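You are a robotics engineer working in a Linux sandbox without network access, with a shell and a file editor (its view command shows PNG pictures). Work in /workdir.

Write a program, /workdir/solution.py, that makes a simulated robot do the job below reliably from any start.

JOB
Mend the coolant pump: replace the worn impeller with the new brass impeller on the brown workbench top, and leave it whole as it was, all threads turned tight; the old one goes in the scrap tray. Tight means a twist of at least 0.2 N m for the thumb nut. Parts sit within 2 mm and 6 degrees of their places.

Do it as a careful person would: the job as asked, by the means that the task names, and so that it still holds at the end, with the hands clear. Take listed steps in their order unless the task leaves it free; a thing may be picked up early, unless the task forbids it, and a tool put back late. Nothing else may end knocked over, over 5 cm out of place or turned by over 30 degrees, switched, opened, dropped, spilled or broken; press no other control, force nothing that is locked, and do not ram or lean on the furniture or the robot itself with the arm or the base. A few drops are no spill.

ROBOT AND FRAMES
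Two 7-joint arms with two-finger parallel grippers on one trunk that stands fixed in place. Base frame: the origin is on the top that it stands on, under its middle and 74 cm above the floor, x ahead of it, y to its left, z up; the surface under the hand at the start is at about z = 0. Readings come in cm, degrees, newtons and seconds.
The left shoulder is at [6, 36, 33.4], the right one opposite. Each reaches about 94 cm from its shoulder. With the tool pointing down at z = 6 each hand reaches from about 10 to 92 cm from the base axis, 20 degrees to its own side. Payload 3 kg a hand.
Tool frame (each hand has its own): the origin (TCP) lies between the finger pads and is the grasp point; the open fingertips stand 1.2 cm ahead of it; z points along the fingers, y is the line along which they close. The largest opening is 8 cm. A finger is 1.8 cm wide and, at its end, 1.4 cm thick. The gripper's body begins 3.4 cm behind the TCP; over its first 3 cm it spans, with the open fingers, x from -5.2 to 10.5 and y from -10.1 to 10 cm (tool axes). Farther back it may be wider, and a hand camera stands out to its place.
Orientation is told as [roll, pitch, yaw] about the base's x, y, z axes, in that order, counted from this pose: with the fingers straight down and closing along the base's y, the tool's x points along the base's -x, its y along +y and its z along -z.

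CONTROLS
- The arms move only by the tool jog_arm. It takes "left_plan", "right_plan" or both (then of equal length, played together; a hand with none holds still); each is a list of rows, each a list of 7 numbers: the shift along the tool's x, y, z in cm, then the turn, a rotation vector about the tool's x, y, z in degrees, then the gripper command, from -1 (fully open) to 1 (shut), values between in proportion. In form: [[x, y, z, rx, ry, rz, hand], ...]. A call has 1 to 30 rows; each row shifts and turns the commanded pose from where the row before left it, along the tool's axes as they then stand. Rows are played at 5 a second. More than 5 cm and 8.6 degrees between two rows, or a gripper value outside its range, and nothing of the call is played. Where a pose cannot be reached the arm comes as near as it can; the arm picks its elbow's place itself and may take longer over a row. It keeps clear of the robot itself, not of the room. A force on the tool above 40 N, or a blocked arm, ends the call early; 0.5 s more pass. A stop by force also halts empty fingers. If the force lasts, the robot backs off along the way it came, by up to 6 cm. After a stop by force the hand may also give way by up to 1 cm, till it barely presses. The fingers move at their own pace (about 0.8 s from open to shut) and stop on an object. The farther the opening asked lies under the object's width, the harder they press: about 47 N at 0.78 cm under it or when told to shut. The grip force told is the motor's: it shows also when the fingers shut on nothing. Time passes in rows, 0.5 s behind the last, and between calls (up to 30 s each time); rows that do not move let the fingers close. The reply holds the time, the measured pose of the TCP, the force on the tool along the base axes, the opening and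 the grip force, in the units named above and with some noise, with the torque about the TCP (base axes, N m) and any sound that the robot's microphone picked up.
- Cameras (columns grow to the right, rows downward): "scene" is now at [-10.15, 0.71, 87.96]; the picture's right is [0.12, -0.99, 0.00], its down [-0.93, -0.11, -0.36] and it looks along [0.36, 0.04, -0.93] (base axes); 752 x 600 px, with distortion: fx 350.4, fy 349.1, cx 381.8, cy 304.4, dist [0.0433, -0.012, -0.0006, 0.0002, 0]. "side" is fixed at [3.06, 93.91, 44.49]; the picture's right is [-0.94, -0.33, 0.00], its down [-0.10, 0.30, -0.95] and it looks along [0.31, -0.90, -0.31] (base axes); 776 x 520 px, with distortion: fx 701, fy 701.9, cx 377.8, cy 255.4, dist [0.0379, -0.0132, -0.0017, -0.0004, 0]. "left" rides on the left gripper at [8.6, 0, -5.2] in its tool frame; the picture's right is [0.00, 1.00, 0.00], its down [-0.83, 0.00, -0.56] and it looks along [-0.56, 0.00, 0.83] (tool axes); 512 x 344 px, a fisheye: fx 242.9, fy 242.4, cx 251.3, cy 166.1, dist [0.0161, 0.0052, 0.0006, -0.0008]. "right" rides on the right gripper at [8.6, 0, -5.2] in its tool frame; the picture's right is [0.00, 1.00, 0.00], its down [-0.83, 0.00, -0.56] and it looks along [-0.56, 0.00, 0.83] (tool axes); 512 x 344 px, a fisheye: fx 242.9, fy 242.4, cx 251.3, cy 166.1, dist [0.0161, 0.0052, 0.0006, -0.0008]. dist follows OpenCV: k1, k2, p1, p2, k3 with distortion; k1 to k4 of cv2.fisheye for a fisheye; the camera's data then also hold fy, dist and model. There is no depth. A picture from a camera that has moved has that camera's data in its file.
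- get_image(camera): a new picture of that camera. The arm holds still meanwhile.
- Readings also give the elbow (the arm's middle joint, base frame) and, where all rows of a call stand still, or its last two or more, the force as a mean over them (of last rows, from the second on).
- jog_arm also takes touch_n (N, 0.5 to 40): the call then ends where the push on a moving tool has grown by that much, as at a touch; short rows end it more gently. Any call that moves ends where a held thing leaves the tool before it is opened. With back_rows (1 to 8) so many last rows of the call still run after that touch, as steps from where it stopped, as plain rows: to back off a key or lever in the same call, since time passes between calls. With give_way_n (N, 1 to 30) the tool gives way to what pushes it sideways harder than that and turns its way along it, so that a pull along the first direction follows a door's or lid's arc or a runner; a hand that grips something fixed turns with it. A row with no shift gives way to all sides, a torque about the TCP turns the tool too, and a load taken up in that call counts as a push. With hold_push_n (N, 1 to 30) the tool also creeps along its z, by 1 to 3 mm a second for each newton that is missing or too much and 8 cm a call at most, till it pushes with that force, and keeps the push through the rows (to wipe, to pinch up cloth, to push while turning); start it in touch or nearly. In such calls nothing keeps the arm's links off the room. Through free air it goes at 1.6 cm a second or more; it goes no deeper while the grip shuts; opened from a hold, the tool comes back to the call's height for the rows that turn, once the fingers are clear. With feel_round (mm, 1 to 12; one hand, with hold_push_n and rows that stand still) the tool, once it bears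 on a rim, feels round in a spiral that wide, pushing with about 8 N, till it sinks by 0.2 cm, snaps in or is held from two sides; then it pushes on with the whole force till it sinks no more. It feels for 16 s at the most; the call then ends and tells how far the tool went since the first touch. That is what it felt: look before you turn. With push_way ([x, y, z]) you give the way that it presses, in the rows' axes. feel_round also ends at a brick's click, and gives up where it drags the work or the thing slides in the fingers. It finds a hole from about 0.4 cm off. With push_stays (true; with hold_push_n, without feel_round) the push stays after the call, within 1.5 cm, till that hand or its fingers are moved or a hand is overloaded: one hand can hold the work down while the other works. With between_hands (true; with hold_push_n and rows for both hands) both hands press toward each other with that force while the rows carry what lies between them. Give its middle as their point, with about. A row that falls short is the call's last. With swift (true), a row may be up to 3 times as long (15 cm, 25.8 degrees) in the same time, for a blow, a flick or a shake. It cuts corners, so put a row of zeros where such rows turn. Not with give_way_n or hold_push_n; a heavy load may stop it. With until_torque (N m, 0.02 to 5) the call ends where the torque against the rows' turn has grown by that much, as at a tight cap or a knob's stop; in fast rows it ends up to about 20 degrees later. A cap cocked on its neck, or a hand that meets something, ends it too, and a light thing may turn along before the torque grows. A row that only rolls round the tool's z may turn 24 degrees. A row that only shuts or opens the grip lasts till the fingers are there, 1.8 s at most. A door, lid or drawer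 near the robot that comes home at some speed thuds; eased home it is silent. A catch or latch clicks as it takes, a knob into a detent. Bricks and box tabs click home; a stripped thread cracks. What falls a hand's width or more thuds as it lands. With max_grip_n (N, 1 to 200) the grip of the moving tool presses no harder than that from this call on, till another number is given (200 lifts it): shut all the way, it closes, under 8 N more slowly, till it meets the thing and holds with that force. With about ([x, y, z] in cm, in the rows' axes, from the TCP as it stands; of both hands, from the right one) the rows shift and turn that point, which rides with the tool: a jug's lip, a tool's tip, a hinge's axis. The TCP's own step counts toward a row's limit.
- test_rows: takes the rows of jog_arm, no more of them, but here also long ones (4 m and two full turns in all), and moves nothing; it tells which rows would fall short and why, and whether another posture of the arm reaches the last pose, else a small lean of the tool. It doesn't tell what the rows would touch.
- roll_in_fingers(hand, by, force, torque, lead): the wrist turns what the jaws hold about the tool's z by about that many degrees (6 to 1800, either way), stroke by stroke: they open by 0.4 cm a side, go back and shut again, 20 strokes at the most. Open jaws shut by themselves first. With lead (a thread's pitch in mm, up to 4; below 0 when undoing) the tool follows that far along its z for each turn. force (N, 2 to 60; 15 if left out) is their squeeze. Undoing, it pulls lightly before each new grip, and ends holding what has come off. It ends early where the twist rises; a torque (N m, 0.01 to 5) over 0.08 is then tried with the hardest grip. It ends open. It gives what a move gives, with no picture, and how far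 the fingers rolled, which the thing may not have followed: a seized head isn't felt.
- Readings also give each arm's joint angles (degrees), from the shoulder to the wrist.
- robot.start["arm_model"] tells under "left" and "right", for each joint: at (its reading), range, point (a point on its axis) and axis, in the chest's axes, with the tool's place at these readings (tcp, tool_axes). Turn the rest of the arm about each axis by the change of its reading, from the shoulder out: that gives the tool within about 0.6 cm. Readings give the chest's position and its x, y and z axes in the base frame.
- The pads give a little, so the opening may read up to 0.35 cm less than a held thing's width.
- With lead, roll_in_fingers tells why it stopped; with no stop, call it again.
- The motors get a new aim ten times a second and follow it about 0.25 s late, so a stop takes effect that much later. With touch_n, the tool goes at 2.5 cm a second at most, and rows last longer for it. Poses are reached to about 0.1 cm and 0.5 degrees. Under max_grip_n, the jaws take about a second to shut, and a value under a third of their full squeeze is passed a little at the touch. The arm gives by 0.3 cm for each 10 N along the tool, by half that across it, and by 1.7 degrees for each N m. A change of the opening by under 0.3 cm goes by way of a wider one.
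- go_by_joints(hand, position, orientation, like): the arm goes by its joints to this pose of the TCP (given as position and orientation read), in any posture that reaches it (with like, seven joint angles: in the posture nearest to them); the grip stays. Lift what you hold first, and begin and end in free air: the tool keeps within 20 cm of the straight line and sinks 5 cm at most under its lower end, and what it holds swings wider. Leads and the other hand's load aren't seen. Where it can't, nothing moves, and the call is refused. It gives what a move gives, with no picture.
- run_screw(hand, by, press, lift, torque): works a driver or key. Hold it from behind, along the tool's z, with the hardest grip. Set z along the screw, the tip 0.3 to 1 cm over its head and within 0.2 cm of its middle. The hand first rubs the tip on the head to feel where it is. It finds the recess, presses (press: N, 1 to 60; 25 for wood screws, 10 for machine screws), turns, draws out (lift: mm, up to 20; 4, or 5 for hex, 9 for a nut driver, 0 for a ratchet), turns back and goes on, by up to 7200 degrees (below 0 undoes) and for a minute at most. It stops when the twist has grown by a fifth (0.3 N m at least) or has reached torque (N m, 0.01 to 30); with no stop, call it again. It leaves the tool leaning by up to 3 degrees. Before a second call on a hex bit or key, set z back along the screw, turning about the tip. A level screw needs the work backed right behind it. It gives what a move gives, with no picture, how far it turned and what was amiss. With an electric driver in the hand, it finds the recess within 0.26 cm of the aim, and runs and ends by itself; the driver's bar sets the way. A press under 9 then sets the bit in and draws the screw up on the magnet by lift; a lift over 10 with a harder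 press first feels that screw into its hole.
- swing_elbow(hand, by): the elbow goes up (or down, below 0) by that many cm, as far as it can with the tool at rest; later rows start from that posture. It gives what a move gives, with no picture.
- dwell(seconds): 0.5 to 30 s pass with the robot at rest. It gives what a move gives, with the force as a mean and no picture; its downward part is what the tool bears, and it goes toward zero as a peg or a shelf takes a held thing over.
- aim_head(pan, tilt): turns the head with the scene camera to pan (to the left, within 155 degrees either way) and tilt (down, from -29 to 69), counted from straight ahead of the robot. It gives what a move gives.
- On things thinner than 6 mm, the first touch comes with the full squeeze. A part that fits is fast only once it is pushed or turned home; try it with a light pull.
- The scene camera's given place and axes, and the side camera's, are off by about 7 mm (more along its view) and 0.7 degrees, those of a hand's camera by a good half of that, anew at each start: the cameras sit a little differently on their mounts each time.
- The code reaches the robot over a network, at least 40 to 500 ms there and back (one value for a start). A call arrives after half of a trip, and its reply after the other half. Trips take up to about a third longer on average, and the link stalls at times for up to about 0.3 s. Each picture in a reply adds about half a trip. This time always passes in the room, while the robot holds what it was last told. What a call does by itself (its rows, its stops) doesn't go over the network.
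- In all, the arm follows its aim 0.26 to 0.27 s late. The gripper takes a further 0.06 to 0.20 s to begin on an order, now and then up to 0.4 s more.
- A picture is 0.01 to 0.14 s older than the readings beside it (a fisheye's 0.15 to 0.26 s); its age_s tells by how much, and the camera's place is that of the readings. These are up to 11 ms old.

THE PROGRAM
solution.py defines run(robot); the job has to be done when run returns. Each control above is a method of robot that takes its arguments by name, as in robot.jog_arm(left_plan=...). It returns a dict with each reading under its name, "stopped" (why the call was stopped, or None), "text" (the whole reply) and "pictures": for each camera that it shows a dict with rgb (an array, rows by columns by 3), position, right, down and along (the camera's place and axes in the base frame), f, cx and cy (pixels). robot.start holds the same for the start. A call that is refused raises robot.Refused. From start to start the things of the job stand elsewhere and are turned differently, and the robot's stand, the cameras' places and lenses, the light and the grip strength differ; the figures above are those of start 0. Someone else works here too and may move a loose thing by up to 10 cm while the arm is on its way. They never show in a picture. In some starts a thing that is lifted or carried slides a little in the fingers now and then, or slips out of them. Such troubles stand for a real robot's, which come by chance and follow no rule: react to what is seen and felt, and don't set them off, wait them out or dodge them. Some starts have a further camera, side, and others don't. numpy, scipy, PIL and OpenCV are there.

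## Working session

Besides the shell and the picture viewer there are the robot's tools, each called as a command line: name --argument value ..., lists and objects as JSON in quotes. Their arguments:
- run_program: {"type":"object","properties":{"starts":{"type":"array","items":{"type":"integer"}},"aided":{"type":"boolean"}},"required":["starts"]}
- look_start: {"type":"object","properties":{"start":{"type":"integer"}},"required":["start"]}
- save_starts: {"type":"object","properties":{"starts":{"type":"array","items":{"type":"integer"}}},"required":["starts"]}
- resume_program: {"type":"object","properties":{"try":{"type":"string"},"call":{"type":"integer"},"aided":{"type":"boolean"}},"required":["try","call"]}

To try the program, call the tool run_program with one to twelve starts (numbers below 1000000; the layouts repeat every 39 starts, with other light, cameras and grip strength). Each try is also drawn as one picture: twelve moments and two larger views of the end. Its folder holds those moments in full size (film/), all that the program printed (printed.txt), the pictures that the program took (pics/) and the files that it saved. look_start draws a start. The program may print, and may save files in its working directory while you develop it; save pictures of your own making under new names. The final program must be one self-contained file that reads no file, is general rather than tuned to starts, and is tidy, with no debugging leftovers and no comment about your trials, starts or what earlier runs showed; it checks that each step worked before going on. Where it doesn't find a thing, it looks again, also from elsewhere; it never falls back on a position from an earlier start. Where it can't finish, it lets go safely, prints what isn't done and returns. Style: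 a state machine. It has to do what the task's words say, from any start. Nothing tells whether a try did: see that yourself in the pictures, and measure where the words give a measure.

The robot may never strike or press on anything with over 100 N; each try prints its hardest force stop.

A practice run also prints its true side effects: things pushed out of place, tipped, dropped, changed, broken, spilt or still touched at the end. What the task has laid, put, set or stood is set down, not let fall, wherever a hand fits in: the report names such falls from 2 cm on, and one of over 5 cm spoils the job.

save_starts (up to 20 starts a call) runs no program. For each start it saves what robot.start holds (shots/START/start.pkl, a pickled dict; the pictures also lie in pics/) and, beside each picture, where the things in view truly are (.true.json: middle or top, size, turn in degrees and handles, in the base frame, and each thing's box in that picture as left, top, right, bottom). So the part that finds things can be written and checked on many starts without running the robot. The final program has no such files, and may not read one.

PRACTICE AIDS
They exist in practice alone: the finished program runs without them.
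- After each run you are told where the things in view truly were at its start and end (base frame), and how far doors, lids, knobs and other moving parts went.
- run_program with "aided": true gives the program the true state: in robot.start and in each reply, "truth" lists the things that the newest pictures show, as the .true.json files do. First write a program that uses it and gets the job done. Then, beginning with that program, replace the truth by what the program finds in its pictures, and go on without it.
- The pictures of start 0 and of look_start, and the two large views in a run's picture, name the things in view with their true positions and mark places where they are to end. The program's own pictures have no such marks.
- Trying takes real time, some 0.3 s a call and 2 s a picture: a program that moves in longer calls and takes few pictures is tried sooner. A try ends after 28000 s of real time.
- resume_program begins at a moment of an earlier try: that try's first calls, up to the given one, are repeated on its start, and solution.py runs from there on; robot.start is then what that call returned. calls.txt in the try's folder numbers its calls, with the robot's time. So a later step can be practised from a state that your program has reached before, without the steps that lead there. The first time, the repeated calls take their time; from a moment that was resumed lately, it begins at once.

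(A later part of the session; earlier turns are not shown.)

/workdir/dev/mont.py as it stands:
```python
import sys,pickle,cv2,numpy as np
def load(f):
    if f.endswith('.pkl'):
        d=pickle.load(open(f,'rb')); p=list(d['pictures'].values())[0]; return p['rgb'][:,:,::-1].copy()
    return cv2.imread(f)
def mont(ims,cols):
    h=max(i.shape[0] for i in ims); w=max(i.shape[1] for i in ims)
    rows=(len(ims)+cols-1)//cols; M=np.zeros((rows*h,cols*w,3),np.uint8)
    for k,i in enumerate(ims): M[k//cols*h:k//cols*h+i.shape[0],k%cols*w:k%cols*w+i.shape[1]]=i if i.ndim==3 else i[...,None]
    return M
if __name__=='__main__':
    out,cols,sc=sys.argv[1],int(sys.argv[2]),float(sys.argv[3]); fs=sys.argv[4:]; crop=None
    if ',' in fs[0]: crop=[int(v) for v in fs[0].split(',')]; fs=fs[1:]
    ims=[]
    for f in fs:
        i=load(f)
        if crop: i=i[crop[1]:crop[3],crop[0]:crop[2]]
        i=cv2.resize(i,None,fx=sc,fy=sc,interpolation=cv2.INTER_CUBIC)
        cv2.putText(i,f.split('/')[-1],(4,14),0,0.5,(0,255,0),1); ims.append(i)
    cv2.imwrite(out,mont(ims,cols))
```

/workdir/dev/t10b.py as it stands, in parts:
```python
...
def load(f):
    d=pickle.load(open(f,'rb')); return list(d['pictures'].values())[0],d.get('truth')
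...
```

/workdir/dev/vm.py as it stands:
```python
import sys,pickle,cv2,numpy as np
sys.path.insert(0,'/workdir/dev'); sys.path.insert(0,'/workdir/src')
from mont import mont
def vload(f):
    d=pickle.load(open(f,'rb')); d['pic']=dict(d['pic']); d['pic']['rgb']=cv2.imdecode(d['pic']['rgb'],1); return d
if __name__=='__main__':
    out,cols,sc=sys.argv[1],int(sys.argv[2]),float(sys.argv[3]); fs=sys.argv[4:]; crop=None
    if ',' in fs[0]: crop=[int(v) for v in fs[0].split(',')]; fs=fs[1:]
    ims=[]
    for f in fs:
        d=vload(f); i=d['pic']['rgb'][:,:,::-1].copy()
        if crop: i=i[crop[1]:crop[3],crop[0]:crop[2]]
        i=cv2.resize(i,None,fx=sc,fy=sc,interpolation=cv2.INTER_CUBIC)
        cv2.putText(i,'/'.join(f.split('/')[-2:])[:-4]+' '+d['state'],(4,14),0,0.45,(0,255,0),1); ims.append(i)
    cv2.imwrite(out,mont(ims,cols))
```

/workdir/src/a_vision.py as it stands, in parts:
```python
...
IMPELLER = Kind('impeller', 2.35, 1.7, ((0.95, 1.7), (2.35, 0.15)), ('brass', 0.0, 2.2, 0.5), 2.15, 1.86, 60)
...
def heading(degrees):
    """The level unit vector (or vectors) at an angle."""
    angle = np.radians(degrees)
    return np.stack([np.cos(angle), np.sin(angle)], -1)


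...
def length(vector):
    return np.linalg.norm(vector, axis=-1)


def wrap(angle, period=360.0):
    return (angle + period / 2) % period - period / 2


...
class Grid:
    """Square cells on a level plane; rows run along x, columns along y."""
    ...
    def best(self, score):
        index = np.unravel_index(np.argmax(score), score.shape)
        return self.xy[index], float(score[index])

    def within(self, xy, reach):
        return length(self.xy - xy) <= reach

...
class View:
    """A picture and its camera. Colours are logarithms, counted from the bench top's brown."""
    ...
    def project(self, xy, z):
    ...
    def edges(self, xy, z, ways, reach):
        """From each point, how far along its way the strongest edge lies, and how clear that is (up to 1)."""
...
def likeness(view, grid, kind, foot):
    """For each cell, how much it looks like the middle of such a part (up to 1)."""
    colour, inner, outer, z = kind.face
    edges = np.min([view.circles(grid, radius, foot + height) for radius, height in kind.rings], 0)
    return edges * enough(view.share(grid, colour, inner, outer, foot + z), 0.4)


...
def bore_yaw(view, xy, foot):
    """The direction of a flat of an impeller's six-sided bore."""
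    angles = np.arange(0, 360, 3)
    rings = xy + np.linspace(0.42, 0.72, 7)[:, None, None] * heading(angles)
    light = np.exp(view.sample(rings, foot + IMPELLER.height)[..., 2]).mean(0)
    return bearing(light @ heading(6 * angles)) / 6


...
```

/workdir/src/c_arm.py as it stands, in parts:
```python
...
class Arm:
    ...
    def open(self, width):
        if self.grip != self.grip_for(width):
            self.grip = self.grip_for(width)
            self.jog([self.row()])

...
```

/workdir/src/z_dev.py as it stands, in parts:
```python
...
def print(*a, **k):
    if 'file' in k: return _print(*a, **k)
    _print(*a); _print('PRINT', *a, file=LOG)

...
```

run_program --starts '[0,38]' --aided true

```text
start 0: the program crashed; ended at 713 s after 360 calls; force stops 0; side effects: pu nut is still touched; picture: runs/020_start0/film.png
truly, at the start (base frame, cm): brass impeller middle [30.7, 31.3, 0.9], turned -89.0 degrees; stage chamber middle [22.5, 20.0, 3.5], turned -90.0 degrees; stage chamber middle [22.5, 20.0, 5.6], turned -90.0 degrees; suction cover middle [22.5, 20.0, 7.9], turned -90.0 degrees; thumb nut middle [22.5, 25.2, 8.7], turned -90.0 degrees; thumb nut middle [22.5, 14.8, 8.7], turned -90.0 degrees; scrap top [20.1, -9.9, 0.4], turned -73.0 degrees; pump leaflet middle [55.4, 18.5, 13.3], turned -87.0 degrees; electric motor middle [59.5, -14.8, 5.6], turned -110.0 degrees; water pump pliers middle [62.9, 69.9, 0.8], turned -98.0 degrees
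truly, at the end (base frame, cm): brass impeller middle [22.5, 20.0, 3.1], turned 150.0 degrees; stage chamber middle [22.5, 20.0, 3.5], turned -90.0 degrees; stage chamber middle [22.5, 20.0, 5.7], turned -90.0 degrees; suction cover middle [22.5, 20.0, 7.9], turned -90.0 degrees; thumb nut middle [22.5, 25.2, 9.2], turned 174.0 degrees; thumb nut middle [39.0, 3.2, 0.8], turned 146.0 degrees; worn impeller middle [20.9, -8.7, 1.3], turned -57.0 degrees; scrap top [20.0, -9.9, 0.4], turned -73.0 degrees; pump leaflet middle [55.4, 18.5, 13.3], turned -87.0 degrees; scrap tray middle [20.0, -9.9, 1.5], turned -73.0 degrees
Traceback (most recent call last):
  File "solution.py", line 1245, in run
    state = JOB.step(state)
  File "solution.py", line 713, in step
    return getattr(self, state.name.lower())()
           ~~~~~~~~~~~~~~~~~~~~~~~~~~~~~~~~~^^
  File "solution.py", line 1113, in run_down
    self.stroke(nut, -360 * (nut.turns - 0.9), 10)
    ~~~~~~~~~~~^^^^^^^^^^^^^^^^^^^^^^^^^^^^^^^^^^^
  File "solution.py", line 887, in stroke
    back = nut.yaws[degrees < 0] - arm.pose[3]
           ~~~~~~~~^^^^^^^^^^^^^
TypeError: list indices must be integers or slices, not numpy.bool

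start 38: the program ran to its end; ended at 366 s after 186 calls; force stops 0; side effects: none; picture: runs/020_start38/film.png
truly, at the start (base frame, cm): brass impeller middle [18.4, -10.9, 0.9], turned -101.0 degrees; stage chamber middle [30.0, -19.5, 3.5], turned -45.0 degrees; stage chamber middle [30.0, -19.5, 5.6], turned -45.0 degrees; suction cover middle [30.0, -19.5, 7.9], turned -45.0 degrees; thumb nut middle [26.4, -15.8, 8.7], turned -45.0 degrees; thumb nut middle [33.7, -23.1, 8.7], turned -45.0 degrees; scrap top [56.4, -35.2, 0.4], turned -76.0 degrees; pump leaflet middle [42.6, 0.0, 13.3], turned -31.0 degrees; electric motor middle [80.8, -17.9, 5.6], turned -65.0 degrees; scrap tray middle [56.4, -35.2, 1.5], turned -76.0 degrees
truly, at the end (base frame, cm): brass impeller middle [18.4, -10.9, 0.9], turned -101.0 degrees; stage chamber middle [30.1, -19.4, 3.5], turned -45.0 degrees; brass impeller middle [30.9, -19.2, 6.4], turned -46.0 degrees; stage chamber middle [44.9, -27.0, 1.3], turned -25.0 degrees; suction cover middle [14.0, -16.0, 1.3], turned -90.0 degrees; thumb nut middle [11.1, -9.0, 0.8], turned -141.0 degrees; thumb nut middle [30.9, -35.0, 0.8], turned -80.0 degrees; scrap top [56.4, -35.2, 0.4], turned -76.0 degrees; pump leaflet middle [42.6, 0.0, 13.3], turned -31.0 degrees; scrap tray middle [56.4, -35.2, 1.5], turned -76.0 degrees
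park: stopped in row 8 (left hand): the held thing left the tool; the commanded pose is now the measured one
lift_off: the fingers do not get round the chamber
lift_off: the fingers do not get round the chamber
lift_off: the fingers do not get round the chamber
lift_off: the fingers do not get round the chamber
lift_off: the fingers do not get round the chamber
Not done: the impeller is not on the pump; the chamber is not on the pump; the cover is not on the pump; the thumb nut is not on the pump; the thumb nut is not on the pump; the worn impeller is not in the scrap tray; the thumb nuts are not done up
```

```bash
cd /workdir; grep -n "==\|PRINT" runs/020_start38/log.txt | sed -n 10,20p; awk '/== LIFT_OFF impeller/{f=1} f{print; n++} n>22{exit}' runs/020_start38/log.txt | cut -c1-330; ls runs/020_start38/ | tr '\n' ' '
```

```text
137:== LIFT_OFF chamber call 124 t 265.6 cpu 3
147:== PARK chamber call 133 t 279.0 cpu 3
158:== INSPECT impeller call 142 t 293.6 cpu 3
163:== LIFT_OFF impeller call 146 t 296.6 cpu 3
172:== PARK impeller call 154 t 306.8 cpu 3
175:PRINT park: stopped in row 8 (left hand): the held thing left the tool; the commanded pose is now the measured one
176:== LIFT_OFF chamber call 156 t 308.9 cpu 3
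184:PRINT lift_off: the fingers do not get round the chamber
185:== LIFT_OFF chamber call 163 t 319.0 cpu 3
192:PRINT lift_off: the fingers do not get round the chamber
193:== LIFT_OFF chamber call 169 t 328.7 cpu 3
== LIFT_OFF impeller call 146 t 296.6 cpu 3
  147 test 2 None
  148 t297.6 jog_1  [30.27, -19.62, 13.38] [0.0, -0.1, -80.5] F [0.0, 0.0, 0.7] Tz 0.0 gap 7.18 0.0 el [25, 22, 55]  
  149 t298.8 jog_1  [30.17, -19.58, 13.36] [0.0, 0.0, -80.5] F [-0.02, 0.07, -0.03] Tz -0.01 gap 3.26 0.1 el [25, 21, 56]  
  150 t301.8 jog_12 touch=4 [30.06, -19.49, 8.11] [0.0, 0.0, -80.0] F [-0.4, -0.7, 0.4] Tz 0.04 gap 3.26 0.1 el [27, 20, 53]  
  151 t302.6 jog_1  [30.09, -19.49, 7.83] [-0.1, 0.0, -80.0] F [0.0, -0.6, 0.3] Tz -0.01 gap 3.26 0.1 el [26, 20, 53]  
  152 t304.2 jog_5 touch=4 [30.11, -19.5, 6.44] [-0.1, 0.0, -80.0] F [-0.1, -0.8, 0.5] Tz -0.01 gap 3.26 0.1 el [27, 20, 52]  
  153 t305.4 jog_1 max_g=60 [30.08, -19.51, 6.44] [0.4, -0.2, -80.0] F [-0.43, -0.48, 0.32] Tz 0.0 gap 1.79 46.1 el [27, 19, 52]  
  154 t306.8 jog_4  [30.07, -19.51, 8.41] [0.4, -0.2, -80.0] F [0.5, -0.3, -0.3] Tz 0.0 gap 1.79 46.2 el [26, 20, 54]  
== PARK impeller call 154 t 306.8 cpu 3
  155 test 4 None
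  156 t308.9 jog_15  [30.56, -20.32, 13.44] [0.0, -0.1, -77.0] F [-0.4, 0.6, -0.1] Tz -0.03 gap 0.01 35.9 el [25, 21, 55] STOP stopped in row 8 (left hand): the held t 
PRINT park: stopped in row 8 (left hand): the held thing left the tool; the commanded pose is now the measured one
== LIFT_OFF chamber call 156 t 308.9 cpu 3
  157 test 2 None
  158 t309.8 jog_1  [30.1, -19.47, 13.62] [0.0, -0.1, -80.4] F [-0.5, 0.0, 0.5] Tz -0.04 gap 0.01 36.2 el [25, 22, 56]  
  159 t311.2 jog_1  [30.11, -19.46, 13.59] [0.0, -0.1, -80.3] F [0.34, 0.02, 0.06] Tz 0.01 gap 7.12 0.1 el [25, 21, 56]  
  160 t314.8 jog_15 touch=4 [30.11, -19.42, 6.14] [0.0, 0.0, -80.3] F [0.4, 0.2, -0.5] Tz -0.01 gap 7.12 0.1 el [27, 19, 52]  
  161 t315.6 jog_1  [30.18, -19.43, 6.23] [0.1, 0.2, -80.0] F [0.4, 0.1, 0.3] Tz 0.01 gap 7.12 0.0 el [27, 19, 52]  
  162 t316.4 jog_1  [30.02, -19.52, 6.38] [0.1, 0.1, -80.0] F [0.4, -0.4, 0.2] Tz 0.01 gap 7.12 0.1 el [27, 19, 52]  
  163 t319.0 jog_9 touch=4 [30.07, -19.56, 4.23] [0.1, 0.1, -80.0] F [-0.1, -0.9, 0.7] Tz 0.01 gap 7.12 0.0 el [27, 18, 51] STOP stopped in row 9 (left hand): the force  
PRINT lift_off: the fingers do not get round the chamber
== LIFT_OFF chamber call 163 t 319.0 cpu 3
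calls.txt film film.png log.txt pics printed.txt s0023.pkl s0033.pkl s0060.pkl s0070.pkl s0096.pkl s0107.pkl s0115.pkl s0124.pkl s0133.pkl s0142.pkl s0146.pkl s0154.pkl s0156.pkl s0163.pkl s0169.pkl s0174.pkl s0178.pkl solution.py v0004.pkl v0011.pkl v0015.pkl v0019.pkl v0023.pkl v0028.pkl v0033.pkl v0070.pkl v0107.pkl v0124.pkl v0142.pkl v0146.pkl 
```

```bash
cd /workdir; grep -E "^==|SEEN|PRINT|ADJ" runs/020_start0/log.txt | cut -c1-130; awk '/== FIT cover/{f=1} f{print}' runs/020_start0/log.txt | cut -c1-175
```

```text
== SURVEY None call 0 t 0 cpu 0
== MEASURE None call 5 t 12.7 cpu 1
ADJUST 4 [22.47 19.93] 89.67 [-0.   -0.2   0.15] [ 0.2  -0.28  0.32] 0.75 [22.5, 20.0, 7.9]
== MAP None call 24 t 35.3 cpu 1
SEEN 36 impeller 30.0 True err [ 0.17 -0.48] yaw -9.8 true [30.7, 31.3, 0.9] 0
== UNSCREW thumb nut call 36 t 52.6 cpu 1
== PARK thumb nut call 62 t 132.5 cpu 1
SEEN 72 thumb nut 13.5 True err [-0.18 -0.03] yaw -11.6 true [39.0, 3.2, 0.8] 0
== UNSCREW thumb nut call 72 t 154.3 cpu 1
== PARK thumb nut call 124 t 284.4 cpu 2
SEEN 133 thumb nut 13.5 True err [ 0.07 -0.29] yaw 9.6 true [15.1, 8.0, 0.8] 0
== LIFT_OFF cover call 133 t 300.4 cpu 2
== PARK cover call 142 t 318.8 cpu 2
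SEEN 151 cover 13.5 True err [ 0.03 -0.17] yaw -0.2 true [34.0, 8.1, 1.3] 0
== LIFT_OFF chamber call 151 t 334.2 cpu 2
== PARK chamber call 158 t 347.9 cpu 2
SEEN 167 chamber 13.5 True err [-0.04 -0.18] yaw 5.3 true [24.0, 6.0, 1.3] 0
== INSPECT impeller call 167 t 364.7 cpu 2
== LIFT_OFF impeller call 171 t 369.1 cpu 2
== PARK impeller call 179 t 381.6 cpu 2
SEEN 188 impeller 13.5 True err [0.09 0.01] yaw -1.7 true [39.1, 27.1, 0.9] 0
== LIFT_OFF chamber call 188 t 399.1 cpu 2
== PARK chamber call 197 t 417.9 cpu 2
SEEN 206 chamber 13.5 True err [-0.12 -0.06] yaw 4.5 true [37.1, 19.0, 1.3] 0
== INSPECT impeller call 206 t 435.6 cpu 2
== LIFT_OFF worn impeller call 210 t 441.2 cpu 2
== SCRAP worn impeller call 217 t 454.4 cpu 2
== PICK impeller call 232 t 475.0 cpu 2
SEEN 237 impeller 13.5 True err [-0.42 -0.18] yaw -6.7 true [30.7, 31.3, 0.9] 0
== FIT impeller call 243 t 491.8 cpu 2
== PICK chamber call 257 t 526.7 cpu 3
SEEN 262 chamber 13.5 True err [-0.08 -0.04] yaw 4.5 true [37.1, 19.0, 1.3] 0
== FIT chamber call 268 t 545.6 cpu 3
== PICK impeller call 275 t 562.5 cpu 3
SEEN 280 impeller 13.5 True err [0.12 0.02] yaw 0.8 true [39.1, 27.1, 0.9] 0
== FIT impeller call 286 t 580.5 cpu 3
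== PICK chamber call 296 t 603.8 cpu 3
SEEN 301 chamber 13.5 True err [-0.07 -0.06] yaw 5.3 true [24.0, 6.0, 1.3] 0
== FIT chamber call 308 t 623.0 cpu 3
== PICK cover call 315 t 637.8 cpu 3
SEEN 320 cover 13.5 True err [-0.04 -0.01] yaw -0.1 true [34.0, 8.1, 1.3] 0
== FIT cover call 326 t 654.8 cpu 3
== PICK thumb nut call 332 t 667.5 cpu 3
SEEN 338 thumb nut 13.5 True err [ 0.09 -0.14] yaw 9.6 true [15.1, 8.0, 0.8] 0
== FIT thumb nut call 346 t 690.5 cpu 3
== RUN_DOWN thumb nut call 355 t 705.6 cpu 3
== FIT cover call 326 t 654.8 cpu 3
  327 test 3 None
  328 t658.8 jog_14  [22.51, 20.03, 13.58] [0.4, -0.4, 89.8] F [-0.8, 0.2, -0.7] Tz 0.0 gap 5.63 47.3 el [17, -19, 59]  
  329 t660.6 jog_5 touch=4 [22.47, 20.0, 11.36] [-0.3, -0.1, 89.2] F [0.3, 0.5, 0.1] Tz -0.01 gap 5.63 46.8 el [18, -18, 58]  
  330 t663.1 jog_14 touch=4 [22.47, 19.87, 9.91] [-0.2, 0.0, 89.7] F [0.7, 0.5, -0.6] Tz 0.03 gap 5.63 46.6 el [18, -18, 57] STOP stopped in row 9 (right hand): the force 
  331 t665.9 jog_10 hold_=7 [22.49, 19.89, 8.28] [-0.3, -0.1, 89.7] F [0.04, 0.61, 1.92] Tz 0.0 gap 5.63 46.6 el [19, -16, 57]  
  332 t667.5 jog_1  [22.5, 19.89, 8.27] [-0.3, -0.1, 89.7] F [-0.06, -0.29, -0.07] Tz 0.01 gap 6.6 0.1 el [19, -16, 57]  
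== PICK thumb nut call 332 t 667.5 cpu 3
  333 test 7 None
  334 test 7 None
  335 t674.8 jog_30  [15.28, 7.86, 13.21] [-0.1, -0.1, -91.7] F [-0.4, 0.4, 0.4] Tz 0.03 gap 6.6 0.1 el [19, -28, 62]  
  336 t675.9 jog_1  [15.1, 7.84, 13.25] [-0.1, -0.1, -90.2] F [-0.1, -0.8, 0.9] Tz -0.01 gap 6.6 0.1 el [19, -28, 62]  
  337 t676.9 jog_1  [15.11, 7.83, 13.24] [-0.1, -0.1, -90.3] F [-0.09, -0.29, -0.08] Tz 0.02 gap 6.6 0.0 el [19, -28, 62]  
  338 image right
SEEN 338 thumb nut 13.5 True err [ 0.09 -0.14] yaw 9.6 true [15.1, 8.0, 0.8] 0
  339 test 1 None
  340 t678.6 jog_1  [15.26, 7.8, 13.58] [-0.1, -0.1, -90.3] F [0.5, -0.2, -0.1] Tz 0.01 gap 6.6 0.0 el [19, -28, 62]  
  341 t680.1 jog_1  [15.25, 7.8, 13.53] [-0.1, -0.1, -90.8] F [-0.18, 0.1, 0.03] Tz 0.0 gap 4.0 0.0 el [19, -28, 62]  
  342 t685.1 jog_21 touch=4 [15.26, 7.58, 3.36] [-0.2, -0.2, -90.4] F [0.2, -0.4, 0.4] Tz 0.03 gap 4.0 0.0 el [24, -22, 56]  
  343 t686.1 jog_1  [15.18, 7.76, 3.26] [-0.1, -0.2, -90.3] F [-0.3, -0.6, -0.5] Tz 0.01 gap 4.0 0.1 el [25, -22, 56]  
  344 t687.1 jog_1  [15.17, 7.83, 3.25] [-0.1, -0.2, -90.3] F [-0.5, -0.4, 0.3] Tz -0.01 gap 4.0 0.1 el [25, -22, 56]  
  345 t689.1 jog_6 touch=4 [15.24, 8.0, 1.61] [0.3, -0.1, -90.4] F [-0.4, -0.3, 0.1] Tz -0.01 gap 4.0 0.0 el [25, -21, 55]  
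  346 t690.5 jog_1 max_g=60 [15.24, 8.0, 1.62] [0.3, -0.1, -90.4] F [0.12, 0.46, 0.03] Tz 0.0 gap 2.57 47.0 el [25, -21, 55]  
== FIT thumb nut call 346 t 690.5 cpu 3
  347 test 4 None
  348 t695.2 jog_18  [22.52, 25.02, 13.56] [-0.2, -0.1, -159.0] F [-0.2, 0.9, -0.5] Tz 0.04 gap 2.57 46.5 el [22, -17, 55]  
  349 t697.0 jog_5 touch=4 [22.36, 25.26, 11.46] [-0.2, -0.1, -159.5] F [0.3, 0.2, 0.0] Tz 0.0 gap 2.59 47.1 el [22, -17, 54]  
  350 t698.2 jog_1  [22.48, 25.22, 11.49] [0.2, 0.3, -159.5] F [-0.9, 0.1, -0.6] Tz 0.01 gap 2.57 46.2 el [22, -16, 54]  
  351 t699.2 jog_1  [22.54, 25.02, 11.45] [-0.2, -0.1, -159.5] F [-0.2, 0.5, -1.0] Tz -0.01 gap 2.57 47.9 el [22, -16, 54]  
  352 t700.2 jog_1  [22.48, 25.16, 11.41] [0.2, -0.1, -159.0] F [-0.5, -0.1, 0.3] Tz 0.0 gap 2.57 47.4 el [22, -16, 54]  
  353 t702.2 jog_6 touch=4 [22.48, 25.13, 10.57] [0.1, 0.0, -159.0] F [1.3, -0.4, -0.1] Tz 0.01 gap 2.57 46.9 el [22, -16, 53] STOP stopped in row 6 (right hand): the force 
  354 t704.0 jog_5 hold_=7 [22.52, 25.22, 10.12] [-0.1, 0.2, -159.3] F [-0.39, 0.01, 4.29] Tz -0.04 gap 2.57 47.3 el [23, -16, 53]  
  355 t705.6 jog_1  [22.52, 25.21, 10.11] [-0.2, 0.2, -159.3] F [-0.22, -0.08, 0.33] Tz 0.06 gap 3.57 0.1 el [23, -16, 53]  
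== RUN_DOWN thumb nut call 355 t 705.6 cpu 3
  356 t706.6 jog_1  [22.47, 25.05, 9.78] [-0.2, 0.2, -159.3] F [0.1, 0.0, 0.0] Tz 0.0 gap 3.57 0.0 el [23, -16, 53]  
  357 t707.6 jog_1  [22.42, 25.17, 10.13] [0.3, -0.3, -159.3] F [0.4, 0.1, -0.5] Tz -0.02 gap 3.57 0.0 el [23, -16, 53]  
  358 t708.6 jog_1  [22.57, 25.12, 10.23] [-0.2, 0.2, -159.3] F [-0.5, 1.1, 0.5] Tz 0.0 gap 3.57 0.0 el [22, -16, 53]  
  359 t711.2 jog_3 max_g=10 [22.53, 25.21, 10.25] [-0.2, 0.2, -159.3] F [-0.6, 0.7, 0.1] Tz -0.01 gap 2.64 7.3 el [23, -16, 53]  
  360 t713.0 jog_5  [22.52, 25.17, 10.2] [0.2, 0.1, 92.5] F [-4.0, -0.9, 0.6] Tz 0.03 gap 2.64 8.0 el [17, -14, 55]  
```

View /workdir/runs/020_start38/film.png

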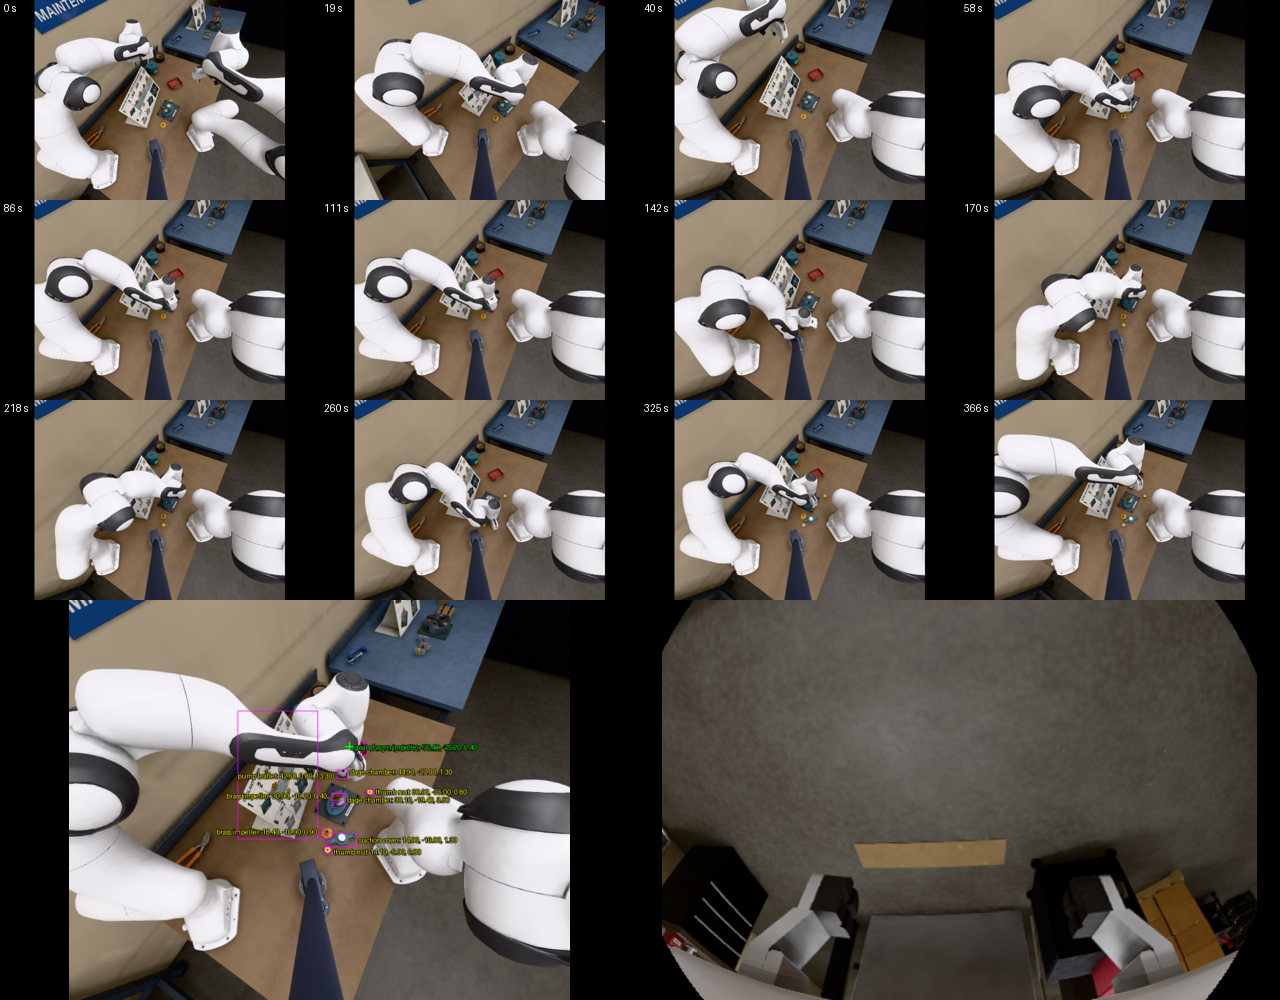

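```bash
cd /workdir; python dev/vm.py my/a.png 3 2 128,20,384,220 runs/020_start0/v0036.pkl runs/020_start0/v0237.pkl runs/020_start0/v0280.pkl runs/020_start0/v0171.pkl runs/020_start0/v0210.pkl runs/020_start38/v0146.pkl;  sed -n '/call 232 /,/call 257 /p' runs/020_start0/log.txt | cut -c1-175; ls runs/020_start38/film; python - <<'E'
import pickle
d=pickle.load(open('/workdir/runs/020_start38/v0146.pkl','rb'))
for t in d['truth']: print(t)
E
```

```text
== PICK impeller call 232 t 475.0 cpu 2
  233 test 4 None
  234 test 4 None
  235 t479.6 jog_14  [31.07, 30.98, 13.36] [-0.2, -0.5, -123.9] F [0.0, -0.2, 0.1] Tz 0.0 gap 3.27 0.0 el [25, -14, 48]  
  236 t480.7 jog_1  [31.06, 30.97, 13.4] [-0.2, -0.4, -124.0] F [-0.14, -0.29, -0.26] Tz 0.0 gap 3.27 0.1 el [25, -14, 48]  
  237 image right
SEEN 237 impeller 13.5 True err [-0.42 -0.18] yaw -6.7 true [30.7, 31.3, 0.9] 0
  238 test 2 None
  239 t482.4 jog_1  [30.23, 30.98, 13.55] [0.2, 0.1, -120.7] F [-0.1, -0.1, 0.8] Tz 0.01 gap 3.27 0.1 el [25, -14, 48]  
  240 t487.4 jog_21 touch=4 [30.33, 31.29, 3.28] [0.1, 0.1, -120.8] F [-0.3, -0.2, 0.6] Tz 0.02 gap 3.27 0.1 el [26, -11, 43]  
  241 t488.6 jog_1  [30.31, 31.15, 3.3] [0.1, 0.1, -120.8] F [-0.1, 0.3, 0.7] Tz 0.0 gap 3.27 0.0 el [26, -12, 43]  
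  242 t490.2 jog_4 touch=4 [30.3, 31.1, 2.16] [-0.3, 0.3, -120.3] F [-0.6, -0.6, 0.0] Tz -0.05 gap 3.27 0.1 el [26, -12, 42]  
  243 t491.8 jog_1 max_g=60 [30.32, 31.09, 2.15] [-0.2, 0.4, -120.3] F [0.06, 0.33, 0.15] Tz 0.04 gap 1.8 46.9 el [26, -12, 42]  
== FIT impeller call 243 t 491.8 cpu 2
  244 test 5 None
  245 t497.6 jog_24  [22.46, 20.01, 13.5] [0.4, 0.1, 124.8] F [1.1, -0.4, -1.1] Tz -0.01 gap 1.8 46.9 el [17, -19, 59]  
  246 t500.4 jog_10 touch=4 [22.55, 19.89, 8.73] [0.0, -0.1, 124.5] F [-0.4, -0.4, -1.2] Tz 0.06 gap 1.8 46.6 el [19, -17, 57]  
  247 t501.4 jog_1  [22.42, 19.92, 8.81] [0.1, -0.1, 124.5] F [-0.2, -0.7, -0.3] Tz -0.01 gap 1.8 47.3 el [19, -17, 57]  
  248 t503.1 jog_19 touch=4 [22.5, 19.98, 8.25] [0.1, -0.1, 124.6] F [-1.1, -0.1, 0.3] Tz 0.01 gap 1.8 47.5 el [19, -17, 56] STOP stopped in row 4 (right hand): the force 
  249 t507.7 jog_19 hold_=7 [22.29, 20.31, 6.99] [0.0, 0.2, 124.6] F [-0.81, 1.72, 3.36] Tz 0.01 gap 1.8 46.7 el [19, -16, 56]  
  250 t509.1 jog_12 hold_=7 until=0.08 [22.28, 20.3, 6.92] [0.0, 0.4, 125.7] F [-0.3, 0.6, -0.3] Tz -0.07 gap 1.8 47.3 el [19, -16, 56] STOP stopped in row 3 (right hand): the
  251 t512.7 jog_14 hold_=7 [22.28, 20.3, 6.89] [-0.1, 0.3, 125.7] F [-0.61, -0.2, 5.85] Tz -0.1 gap 1.8 46.8 el [19, -16, 56]  
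  252 t515.8 jog_12 hold_=7 until=0.08 [22.36, 20.37, 5.03] [-0.1, 0.3, 111.3] F [0.6, -0.1, 0.1] Tz -0.01 gap 1.8 47.4 el [19, -15, 55] STOP stopped in row 12 (right hand): t
  253 t517.7 jog_6 hold_=7 [22.35, 20.38, 4.43] [-0.1, 0.3, 111.3] F [-0.22, -0.78, 2.56] Tz 0.04 gap 1.8 47.2 el [19, -14, 54]  
  254 t520.7 jog_10 until=0.07 [22.26, 20.33, 4.35] [0.0, 0.3, 125.3] F [-1.1, -1.5, 0.4] Tz -0.05 gap 1.8 47.0 el [20, -15, 54] STOP stopped in row 10 (right hand): the torq 
  255 t523.7 jog_16 until=0.07 [22.36, 20.37, 4.37] [-0.3, 0.2, 110.8] F [0.3, -0.2, 0.3] Tz 0.08 gap 1.8 46.7 el [19, -14, 54] STOP stopped in row 11 (right hand): the torq 
  256 t525.3 jog_4  [22.33, 20.37, 4.35] [-0.2, 0.3, 118.0] F [-1.4, -0.2, -0.2] Tz -0.03 gap 1.8 46.8 el [19, -14, 54]  
  257 t526.7 jog_1  [22.33, 20.36, 4.35] [-0.2, 0.3, 118.0] F [0.12, 0.05, 0.09] Tz 0.01 gap 2.89 0.0 el [19, -14, 54]  
== PICK chamber call 257 t 526.7 cpu 3
00_0s.png
01_19s.png
02_40s.png
03_58s.png
04_86s.png
05_111s.png
06_142s.png
07_170s.png
08_218s.png
09_260s.png
10_325s.png
11_366s.png
{'name': 'brass impeller', 'centre': [18.4, -10.9, 0.9], 'size': [4.7, 4.7, 1.7], 'yaw': -101.0, 'tilt': 0, 'foot_top_z': [0.0, 1.7]}
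{'name': 'stage chamber', 'centre': [30.0, -19.4, 3.5], 'size': [5.8, 5.8, 2.5], 'yaw': -45.0, 'tilt': 0, 'foot_top_z': [2.2, 4.7]}
{'name': 'brass impeller', 'centre': [30.0, -19.4, 5.3], 'size': [4.7, 4.7, 1.7], 'yaw': -45.0, 'tilt': 0, 'foot_top_z': [4.4, 6.1]}
{'name': 'stage chamber', 'centre': [44.9, -27.0, 1.3], 'size': [5.8, 5.8, 2.5], 'yaw': -25.0, 'tilt': 0, 'foot_top_z': [0.0, 2.5]}
{'name': 'suction cover', 'centre': [14.0, -16.0, 1.3], 'size': [12.2, 5.8, 2.6], 'yaw': -90.0, 'tilt': 0, 'foot_top_z': [0.0, 2.6]}
{'name': 'thumb nut', 'centre': [11.1, -9.0, 0.8], 'size': [2.7, 2.7, 1.6], 'yaw': -141.0, 'tilt': 0, 'foot_top_z': [0.0, 1.6]}
{'name': 'thumb nut', 'centre': [30.9, -35.0, 0.8], 'size': [2.7, 2.7, 1.6], 'yaw': -80.0, 'tilt': 0, 'foot_top_z': [0.0, 1.6]}
{'name': 'scrap', 'top': [56.4, -35.2, 0.4], 'size': [12.4, 9.4], 'yaw': -76.0}
{'name': 'pump leaflet', 'centre': [42.6, 0.0, 13.3], 'size': [42.0, 19.3, 26.5], 'yaw': -31.0, 'tilt': 0, 'foot_top_z': [0.0, 26.5]}
{'name': 'scrap tray', 'centre': [56.4, -35.2, 1.5], 'size': [13.0, 10.0, 3.0], 'yaw': -76.0, 'tilt': 0, 'foot_top_z': [0.0, 3.0]}
```

View /workdir/my/a.png

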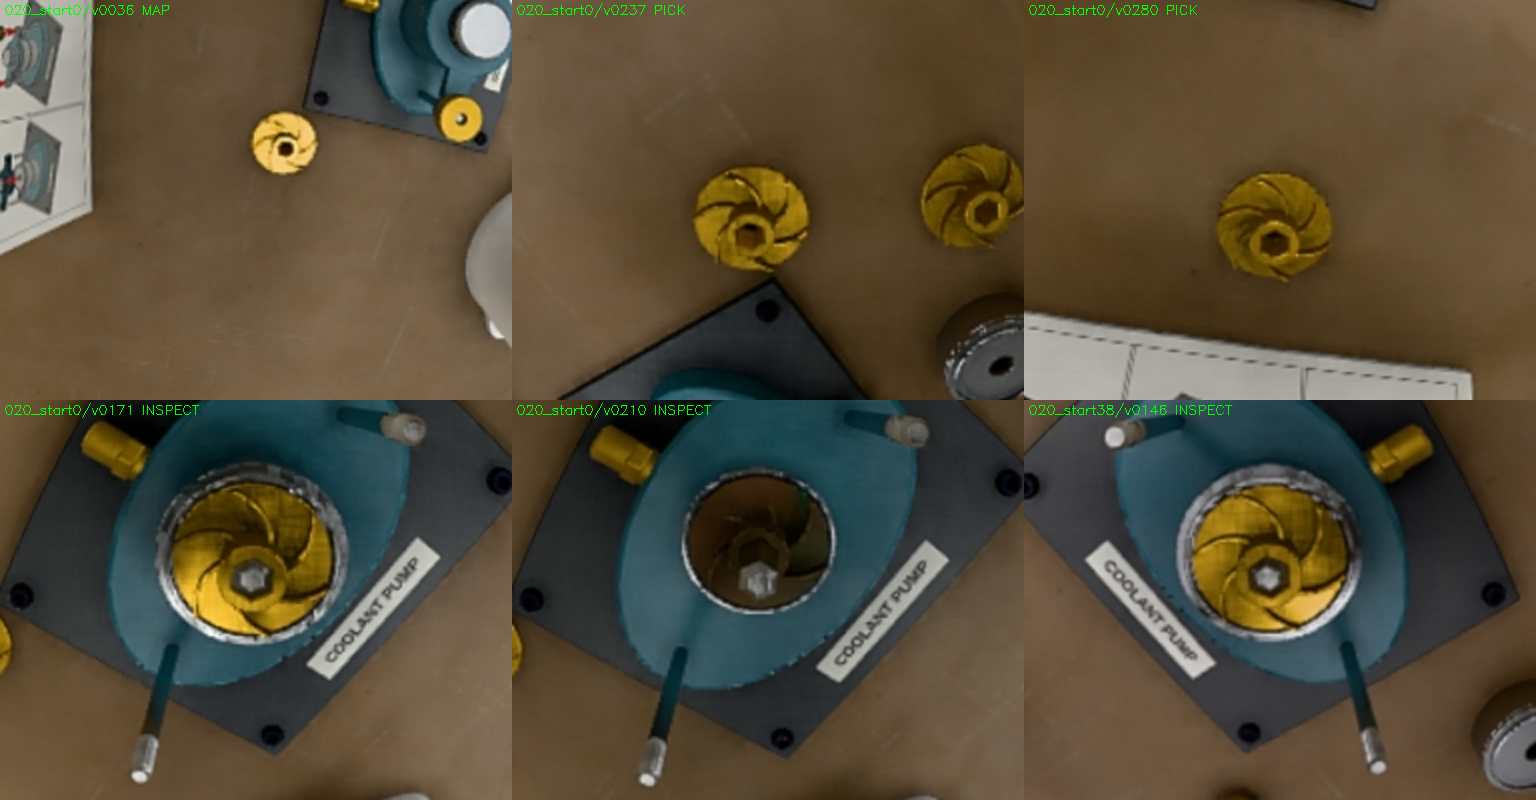

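```bash
cd /workdir; cat > dev/t12.py <<'E'
import sys,glob; sys.path[:0]=['/workdir/dev','/workdir/src']
from vm import *; from a_vision import *
np.set_printoptions(precision=2,suppress=True,linewidth=200)
def fit_rings(v,xy,rings,foot):
    ways=np.tile(heading(np.arange(0,360,5)),(len(rings),1)); radii,z=np.repeat(np.array(rings),72,0).T
    model=np.c_[ways,np.repeat(np.eye(len(rings)),72,0)]
    for reach in (0.25,0.18,0.14):
        offset,clear=v.edges(xy+radii[:,None]*ways,foot+z,ways,reach); weight=clear
        for scale in (0.15,0.1,0.07,0.06,0.06):
            shift=np.linalg.solve((model.T*weight)@model+np.diag([1,1]+[3]*len(rings)),(model.T*weight)@offset)
            weight=clear/(1+((offset-model@shift)/scale)**2)**2
        xy=xy+shift[:2]
    return xy
for f in sorted(glob.glob('/workdir/runs/0[12][089]_*/v*.pkl')):
    d=vload(f)
    if d['state'] not in('PICK','PARK') : continue
    v=View(d['pic'],d['mount'])
    if v.origin[2]>21: continue
    for t in d['truth'] or []:
        if t['name']!='brass impeller' or t['centre'][2]>2: continue
        c=np.array(t['centre'][:2]); px=v.project(c,0.9)
        if length(px-[251,130])>90: continue
        ax=np.array([-v.axes[:2,1],v.axes[:2,0]]); ax/=length(ax)[:,None]
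        grid=Grid(c,5,0.08); out=[]
        for rings in [((0.95,1.7),(2.35,0.15)),((0.55,1.7),(2.35,0.15))]:
            k=replace(IMPELLER,rings=rings); xy,m=grid.best(likeness(v,grid,k,0)*grid.within(c,3)); out.append(f'{ax@(xy-c)} m{m:.2f}')
        for rings in [((0.55,1.7),),((2.35,0.15),),((0.55,1.7),(2.35,0.15)),((0.55,1.7),(0.95,1.7),(2.35,0.15))]:
            p=fit_rings(v,xy,rings,0); out.append(f'{ax@(p-c)} {wrap(bore_yaw(v,p,0)-t["yaw"],60):4.1f}')
        print(f[14:-4],' | '.join(out))
E
python dev/t12.py
```

```text
018_start38/v0078 [-0.   -0.08] m0.58 | [-0.   -0.08] m0.78 | [-0.1  -0.07]  3.8 | [-0.02 -0.09]  2.4 | [-0.06 -0.08]  3.2 | [-0.06 -0.08]  3.0
018_start38/v0133 [-0.14 -0.12] m0.52 | [-0.17  0.04] m0.85 | [-0.15  0.07] -0.0 | [-0.13  0.08]  0.3 | [-0.14  0.09]  0.1 | [-0.13  0.06]  0.1
018_start5/v0128 [ 0.29 -0.17] m0.45 | [ 0.1  -0.06] m0.83 | [ 0.08 -0.  ]  0.9 | [ 0.03 -0.02]  1.7 | [ 0.06 -0.01]  1.3 | [ 0.07 -0.02]  1.2
018_start5/v0155 [2.84 0.52] m0.20 | [2.91 0.56] m0.20 | [2.97 0.57]  4.3 | [3.01 0.6 ]  0.3 | [2.98 0.57]  3.5 | [2.96 0.59]  4.2
018_start5/v0159 [ 0.1  -0.15] m0.63 | [ 0.23 -0.23] m0.72 | [ 0.05 -0.16]  1.3 | [ 0.11 -0.14]  1.3 | [ 0.07 -0.15]  1.2 | [ 0.06 -0.14]  1.1
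019_start38/v0128 [ 0.15 -0.1 ] m0.57 | [ 0.01 -0.18] m0.85 | [ 0.02 -0.18] -1.1 | [-0.01 -0.15] -0.5 | [-0.   -0.16] -0.7 | [ 0.02 -0.15] -0.8
019_start38/v0147 [ 0.16 -0.16] m0.58 | [-0.08  0.16] m0.84 | [-0.08  0.12] -0.7 | [-0.1   0.11] -0.9 | [-0.09  0.11] -0.9 | [-0.08  0.1 ] -0.9
019_start38/v0147 [0. 0.] m0.63 | [-0.08  0.  ] m0.83 | [-0.12 -0.02]  1.8 | [-0.07 -0.01]  1.7 | [-0.1  -0.01]  1.7 | [-0.07 -0.02]  1.6
019_start38/v0186 [-0.03 -0.07] m0.57 | [-0.03 -0.07] m0.84 | [-0.13 -0.1 ]  1.7 | [-0.07 -0.07]  1.1 | [-0.11 -0.1 ]  1.5 | [-0.08 -0.08]  1.2
019_start38/v0186 [0. 0.] m0.52 | [0. 0.] m0.89 | [-0.08  0.01]  0.2 | [-0.05 -0.04] -0.4 | [-0.07 -0.  ]  0.0 | [-0.06  0.01]  0.2
019_start38/v0218 [0. 0.] m0.63 | [-0.08  0.  ] m0.83 | [-0.1   0.01]  0.3 | [-0.07  0.  ]  0.3 | [-0.09  0.02]  0.5 | [-0.07  0.02]  0.8
019_start38/v0229 [0. 0.] m0.58 | [-0.08  0.  ] m0.82 | [-0.11 -0.02]  0.1 | [-0.08 -0.05] -0.1 | [-0.1  -0.03] -0.0 | [-0.08 -0.02] -0.1
019_start38/v0241 [0. 0.] m0.58 | [-0.08  0.01] m0.84 | [-0.11 -0.01]  0.1 | [-0.05 -0.04] -0.3 | [-0.08 -0.02] -0.0 | [-0.04 -0.01] -0.2
019_start38/v0252 [0. 0.] m0.57 | [-0.08  0.01] m0.83 | [-0.12 -0.01] -1.5 | [-0.08 -0.04] -2.2 | [-0.1  -0.02] -1.7 | [-0.06 -0.01] -1.8
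019_start38/v0262 [0. 0.] m0.67 | [-0.09 -0.07] m0.83 | [-0.1  -0.01] -1.6 | [-0.06 -0.05] -2.5 | [-0.08 -0.03] -1.9 | [-0.07 -0.02] -2.1
019_start5/v0126 [ 0.06 -0.22] m0.61 | [ 0.1  -0.15] m0.81 | [ 0.03 -0.15]  2.4 | [ 0.06 -0.08]  0.8 | [ 0.03 -0.13]  1.9 | [ 0.03 -0.12]  1.5
019_start5/v0144 [ 0.06 -0.06] m0.66 | [ 0.06 -0.06] m0.85 | [-0.03 -0.07] -1.7 | [-0.01 -0.07] -1.5 | [-0.02 -0.07] -1.6 | [ 0.   -0.07] -1.3
019_start5/v0187 [ 0.06 -0.05] m0.64 | [ 0.06 -0.05] m0.82 | [-0.   -0.01] -0.5 | [ 0.03 -0.01] -0.9 | [-0.   -0.01] -0.6 | [-0.   -0.01] -0.4
019_start5/v0223 [ 0.06 -0.06] m0.65 | [ 0.06 -0.06] m0.82 | [-0.03 -0.06] -0.2 | [-0.03 -0.08] -0.2 | [-0.03 -0.07] -0.2 | [ 0.01 -0.06] -0.0
019_start5/v0233 [ 0.11 -0.11] m0.50 | [ 0.06 -0.06] m0.86 | [ 0.01 -0.04]  1.0 | [-0.01 -0.06]  0.8 | [ 0.01 -0.05]  0.9 | [ 0.03 -0.04]  0.7
019_start5/v0246 [ 0.06 -0.06] m0.61 | [ 0.06 -0.06] m0.83 | [-0.04 -0.04]  1.2 | [-0.01 -0.08]  1.3 | [-0.03 -0.06]  1.3 | [ 0.01 -0.05]  0.9
019_start5/v0256 [ 0.06 -0.06] m0.62 | [ 0.06 -0.06] m0.84 | [-0.   -0.07] -0.4 | [-0.01 -0.07] -0.5 | [-0.   -0.07] -0.4 | [ 0.03 -0.06] -0.3
019_start5/v0267 [ 0.11 -0.  ] m0.56 | [ 0.06 -0.06] m0.82 | [-0.03 -0.04]  1.0 | [-0.01 -0.06]  0.9 | [-0.02 -0.05]  1.0 | [ 0.   -0.04]  1.0
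020_start0/v0188 [0. 0.] m0.67 | [0. 0.] m0.78 | [-0.07 -0.02]  0.5 | [ 0.01 -0.04] -2.8 | [-0.06 -0.03] -0.9 | [-0.05 -0.04] -1.3
020_start0/v0206 [-0.07 -0.04] m0.56 | [-0.07 -0.04] m0.76 | [-0.13 -0.02]  0.6 | [-0.04 -0.05] -2.0 | [-0.13 -0.03]  0.3 | [-0.12 -0.03] -0.1
020_start0/v0237 [-0.29 -0.28] m0.43 | [-0.02  0.11] m0.73 | [-0.13  0.1 ]  1.7 | [-0.11  0.09]  1.9 | [-0.12  0.1 ]  1.8 | [-0.09  0.1 ]  1.6
020_start0/v0262 [ 0.04 -0.07] m0.61 | [ 0.04 -0.07] m0.78 | [-0.12 -0.07]  0.3 | [-0.03 -0.06]  1.5 | [-0.09 -0.07]  0.9 | [-0.07 -0.07]  1.1
020_start0/v0280 [ 0.02 -0.08] m0.64 | [0. 0.] m0.78 | [-0.08 -0.05]  0.7 | [-0.01 -0.04]  1.1 | [-0.05 -0.04]  0.8 | [-0.06 -0.05]  0.8
020_start38/v0124 [-0.08  0.  ] m0.46 | [-0.08  0.08] m0.85 | [-0.12  0.07]  0.1 | [-0.09  0.08] -0.2 | [-0.11  0.08] -0.1 | [-0.11  0.07]  0.1
```

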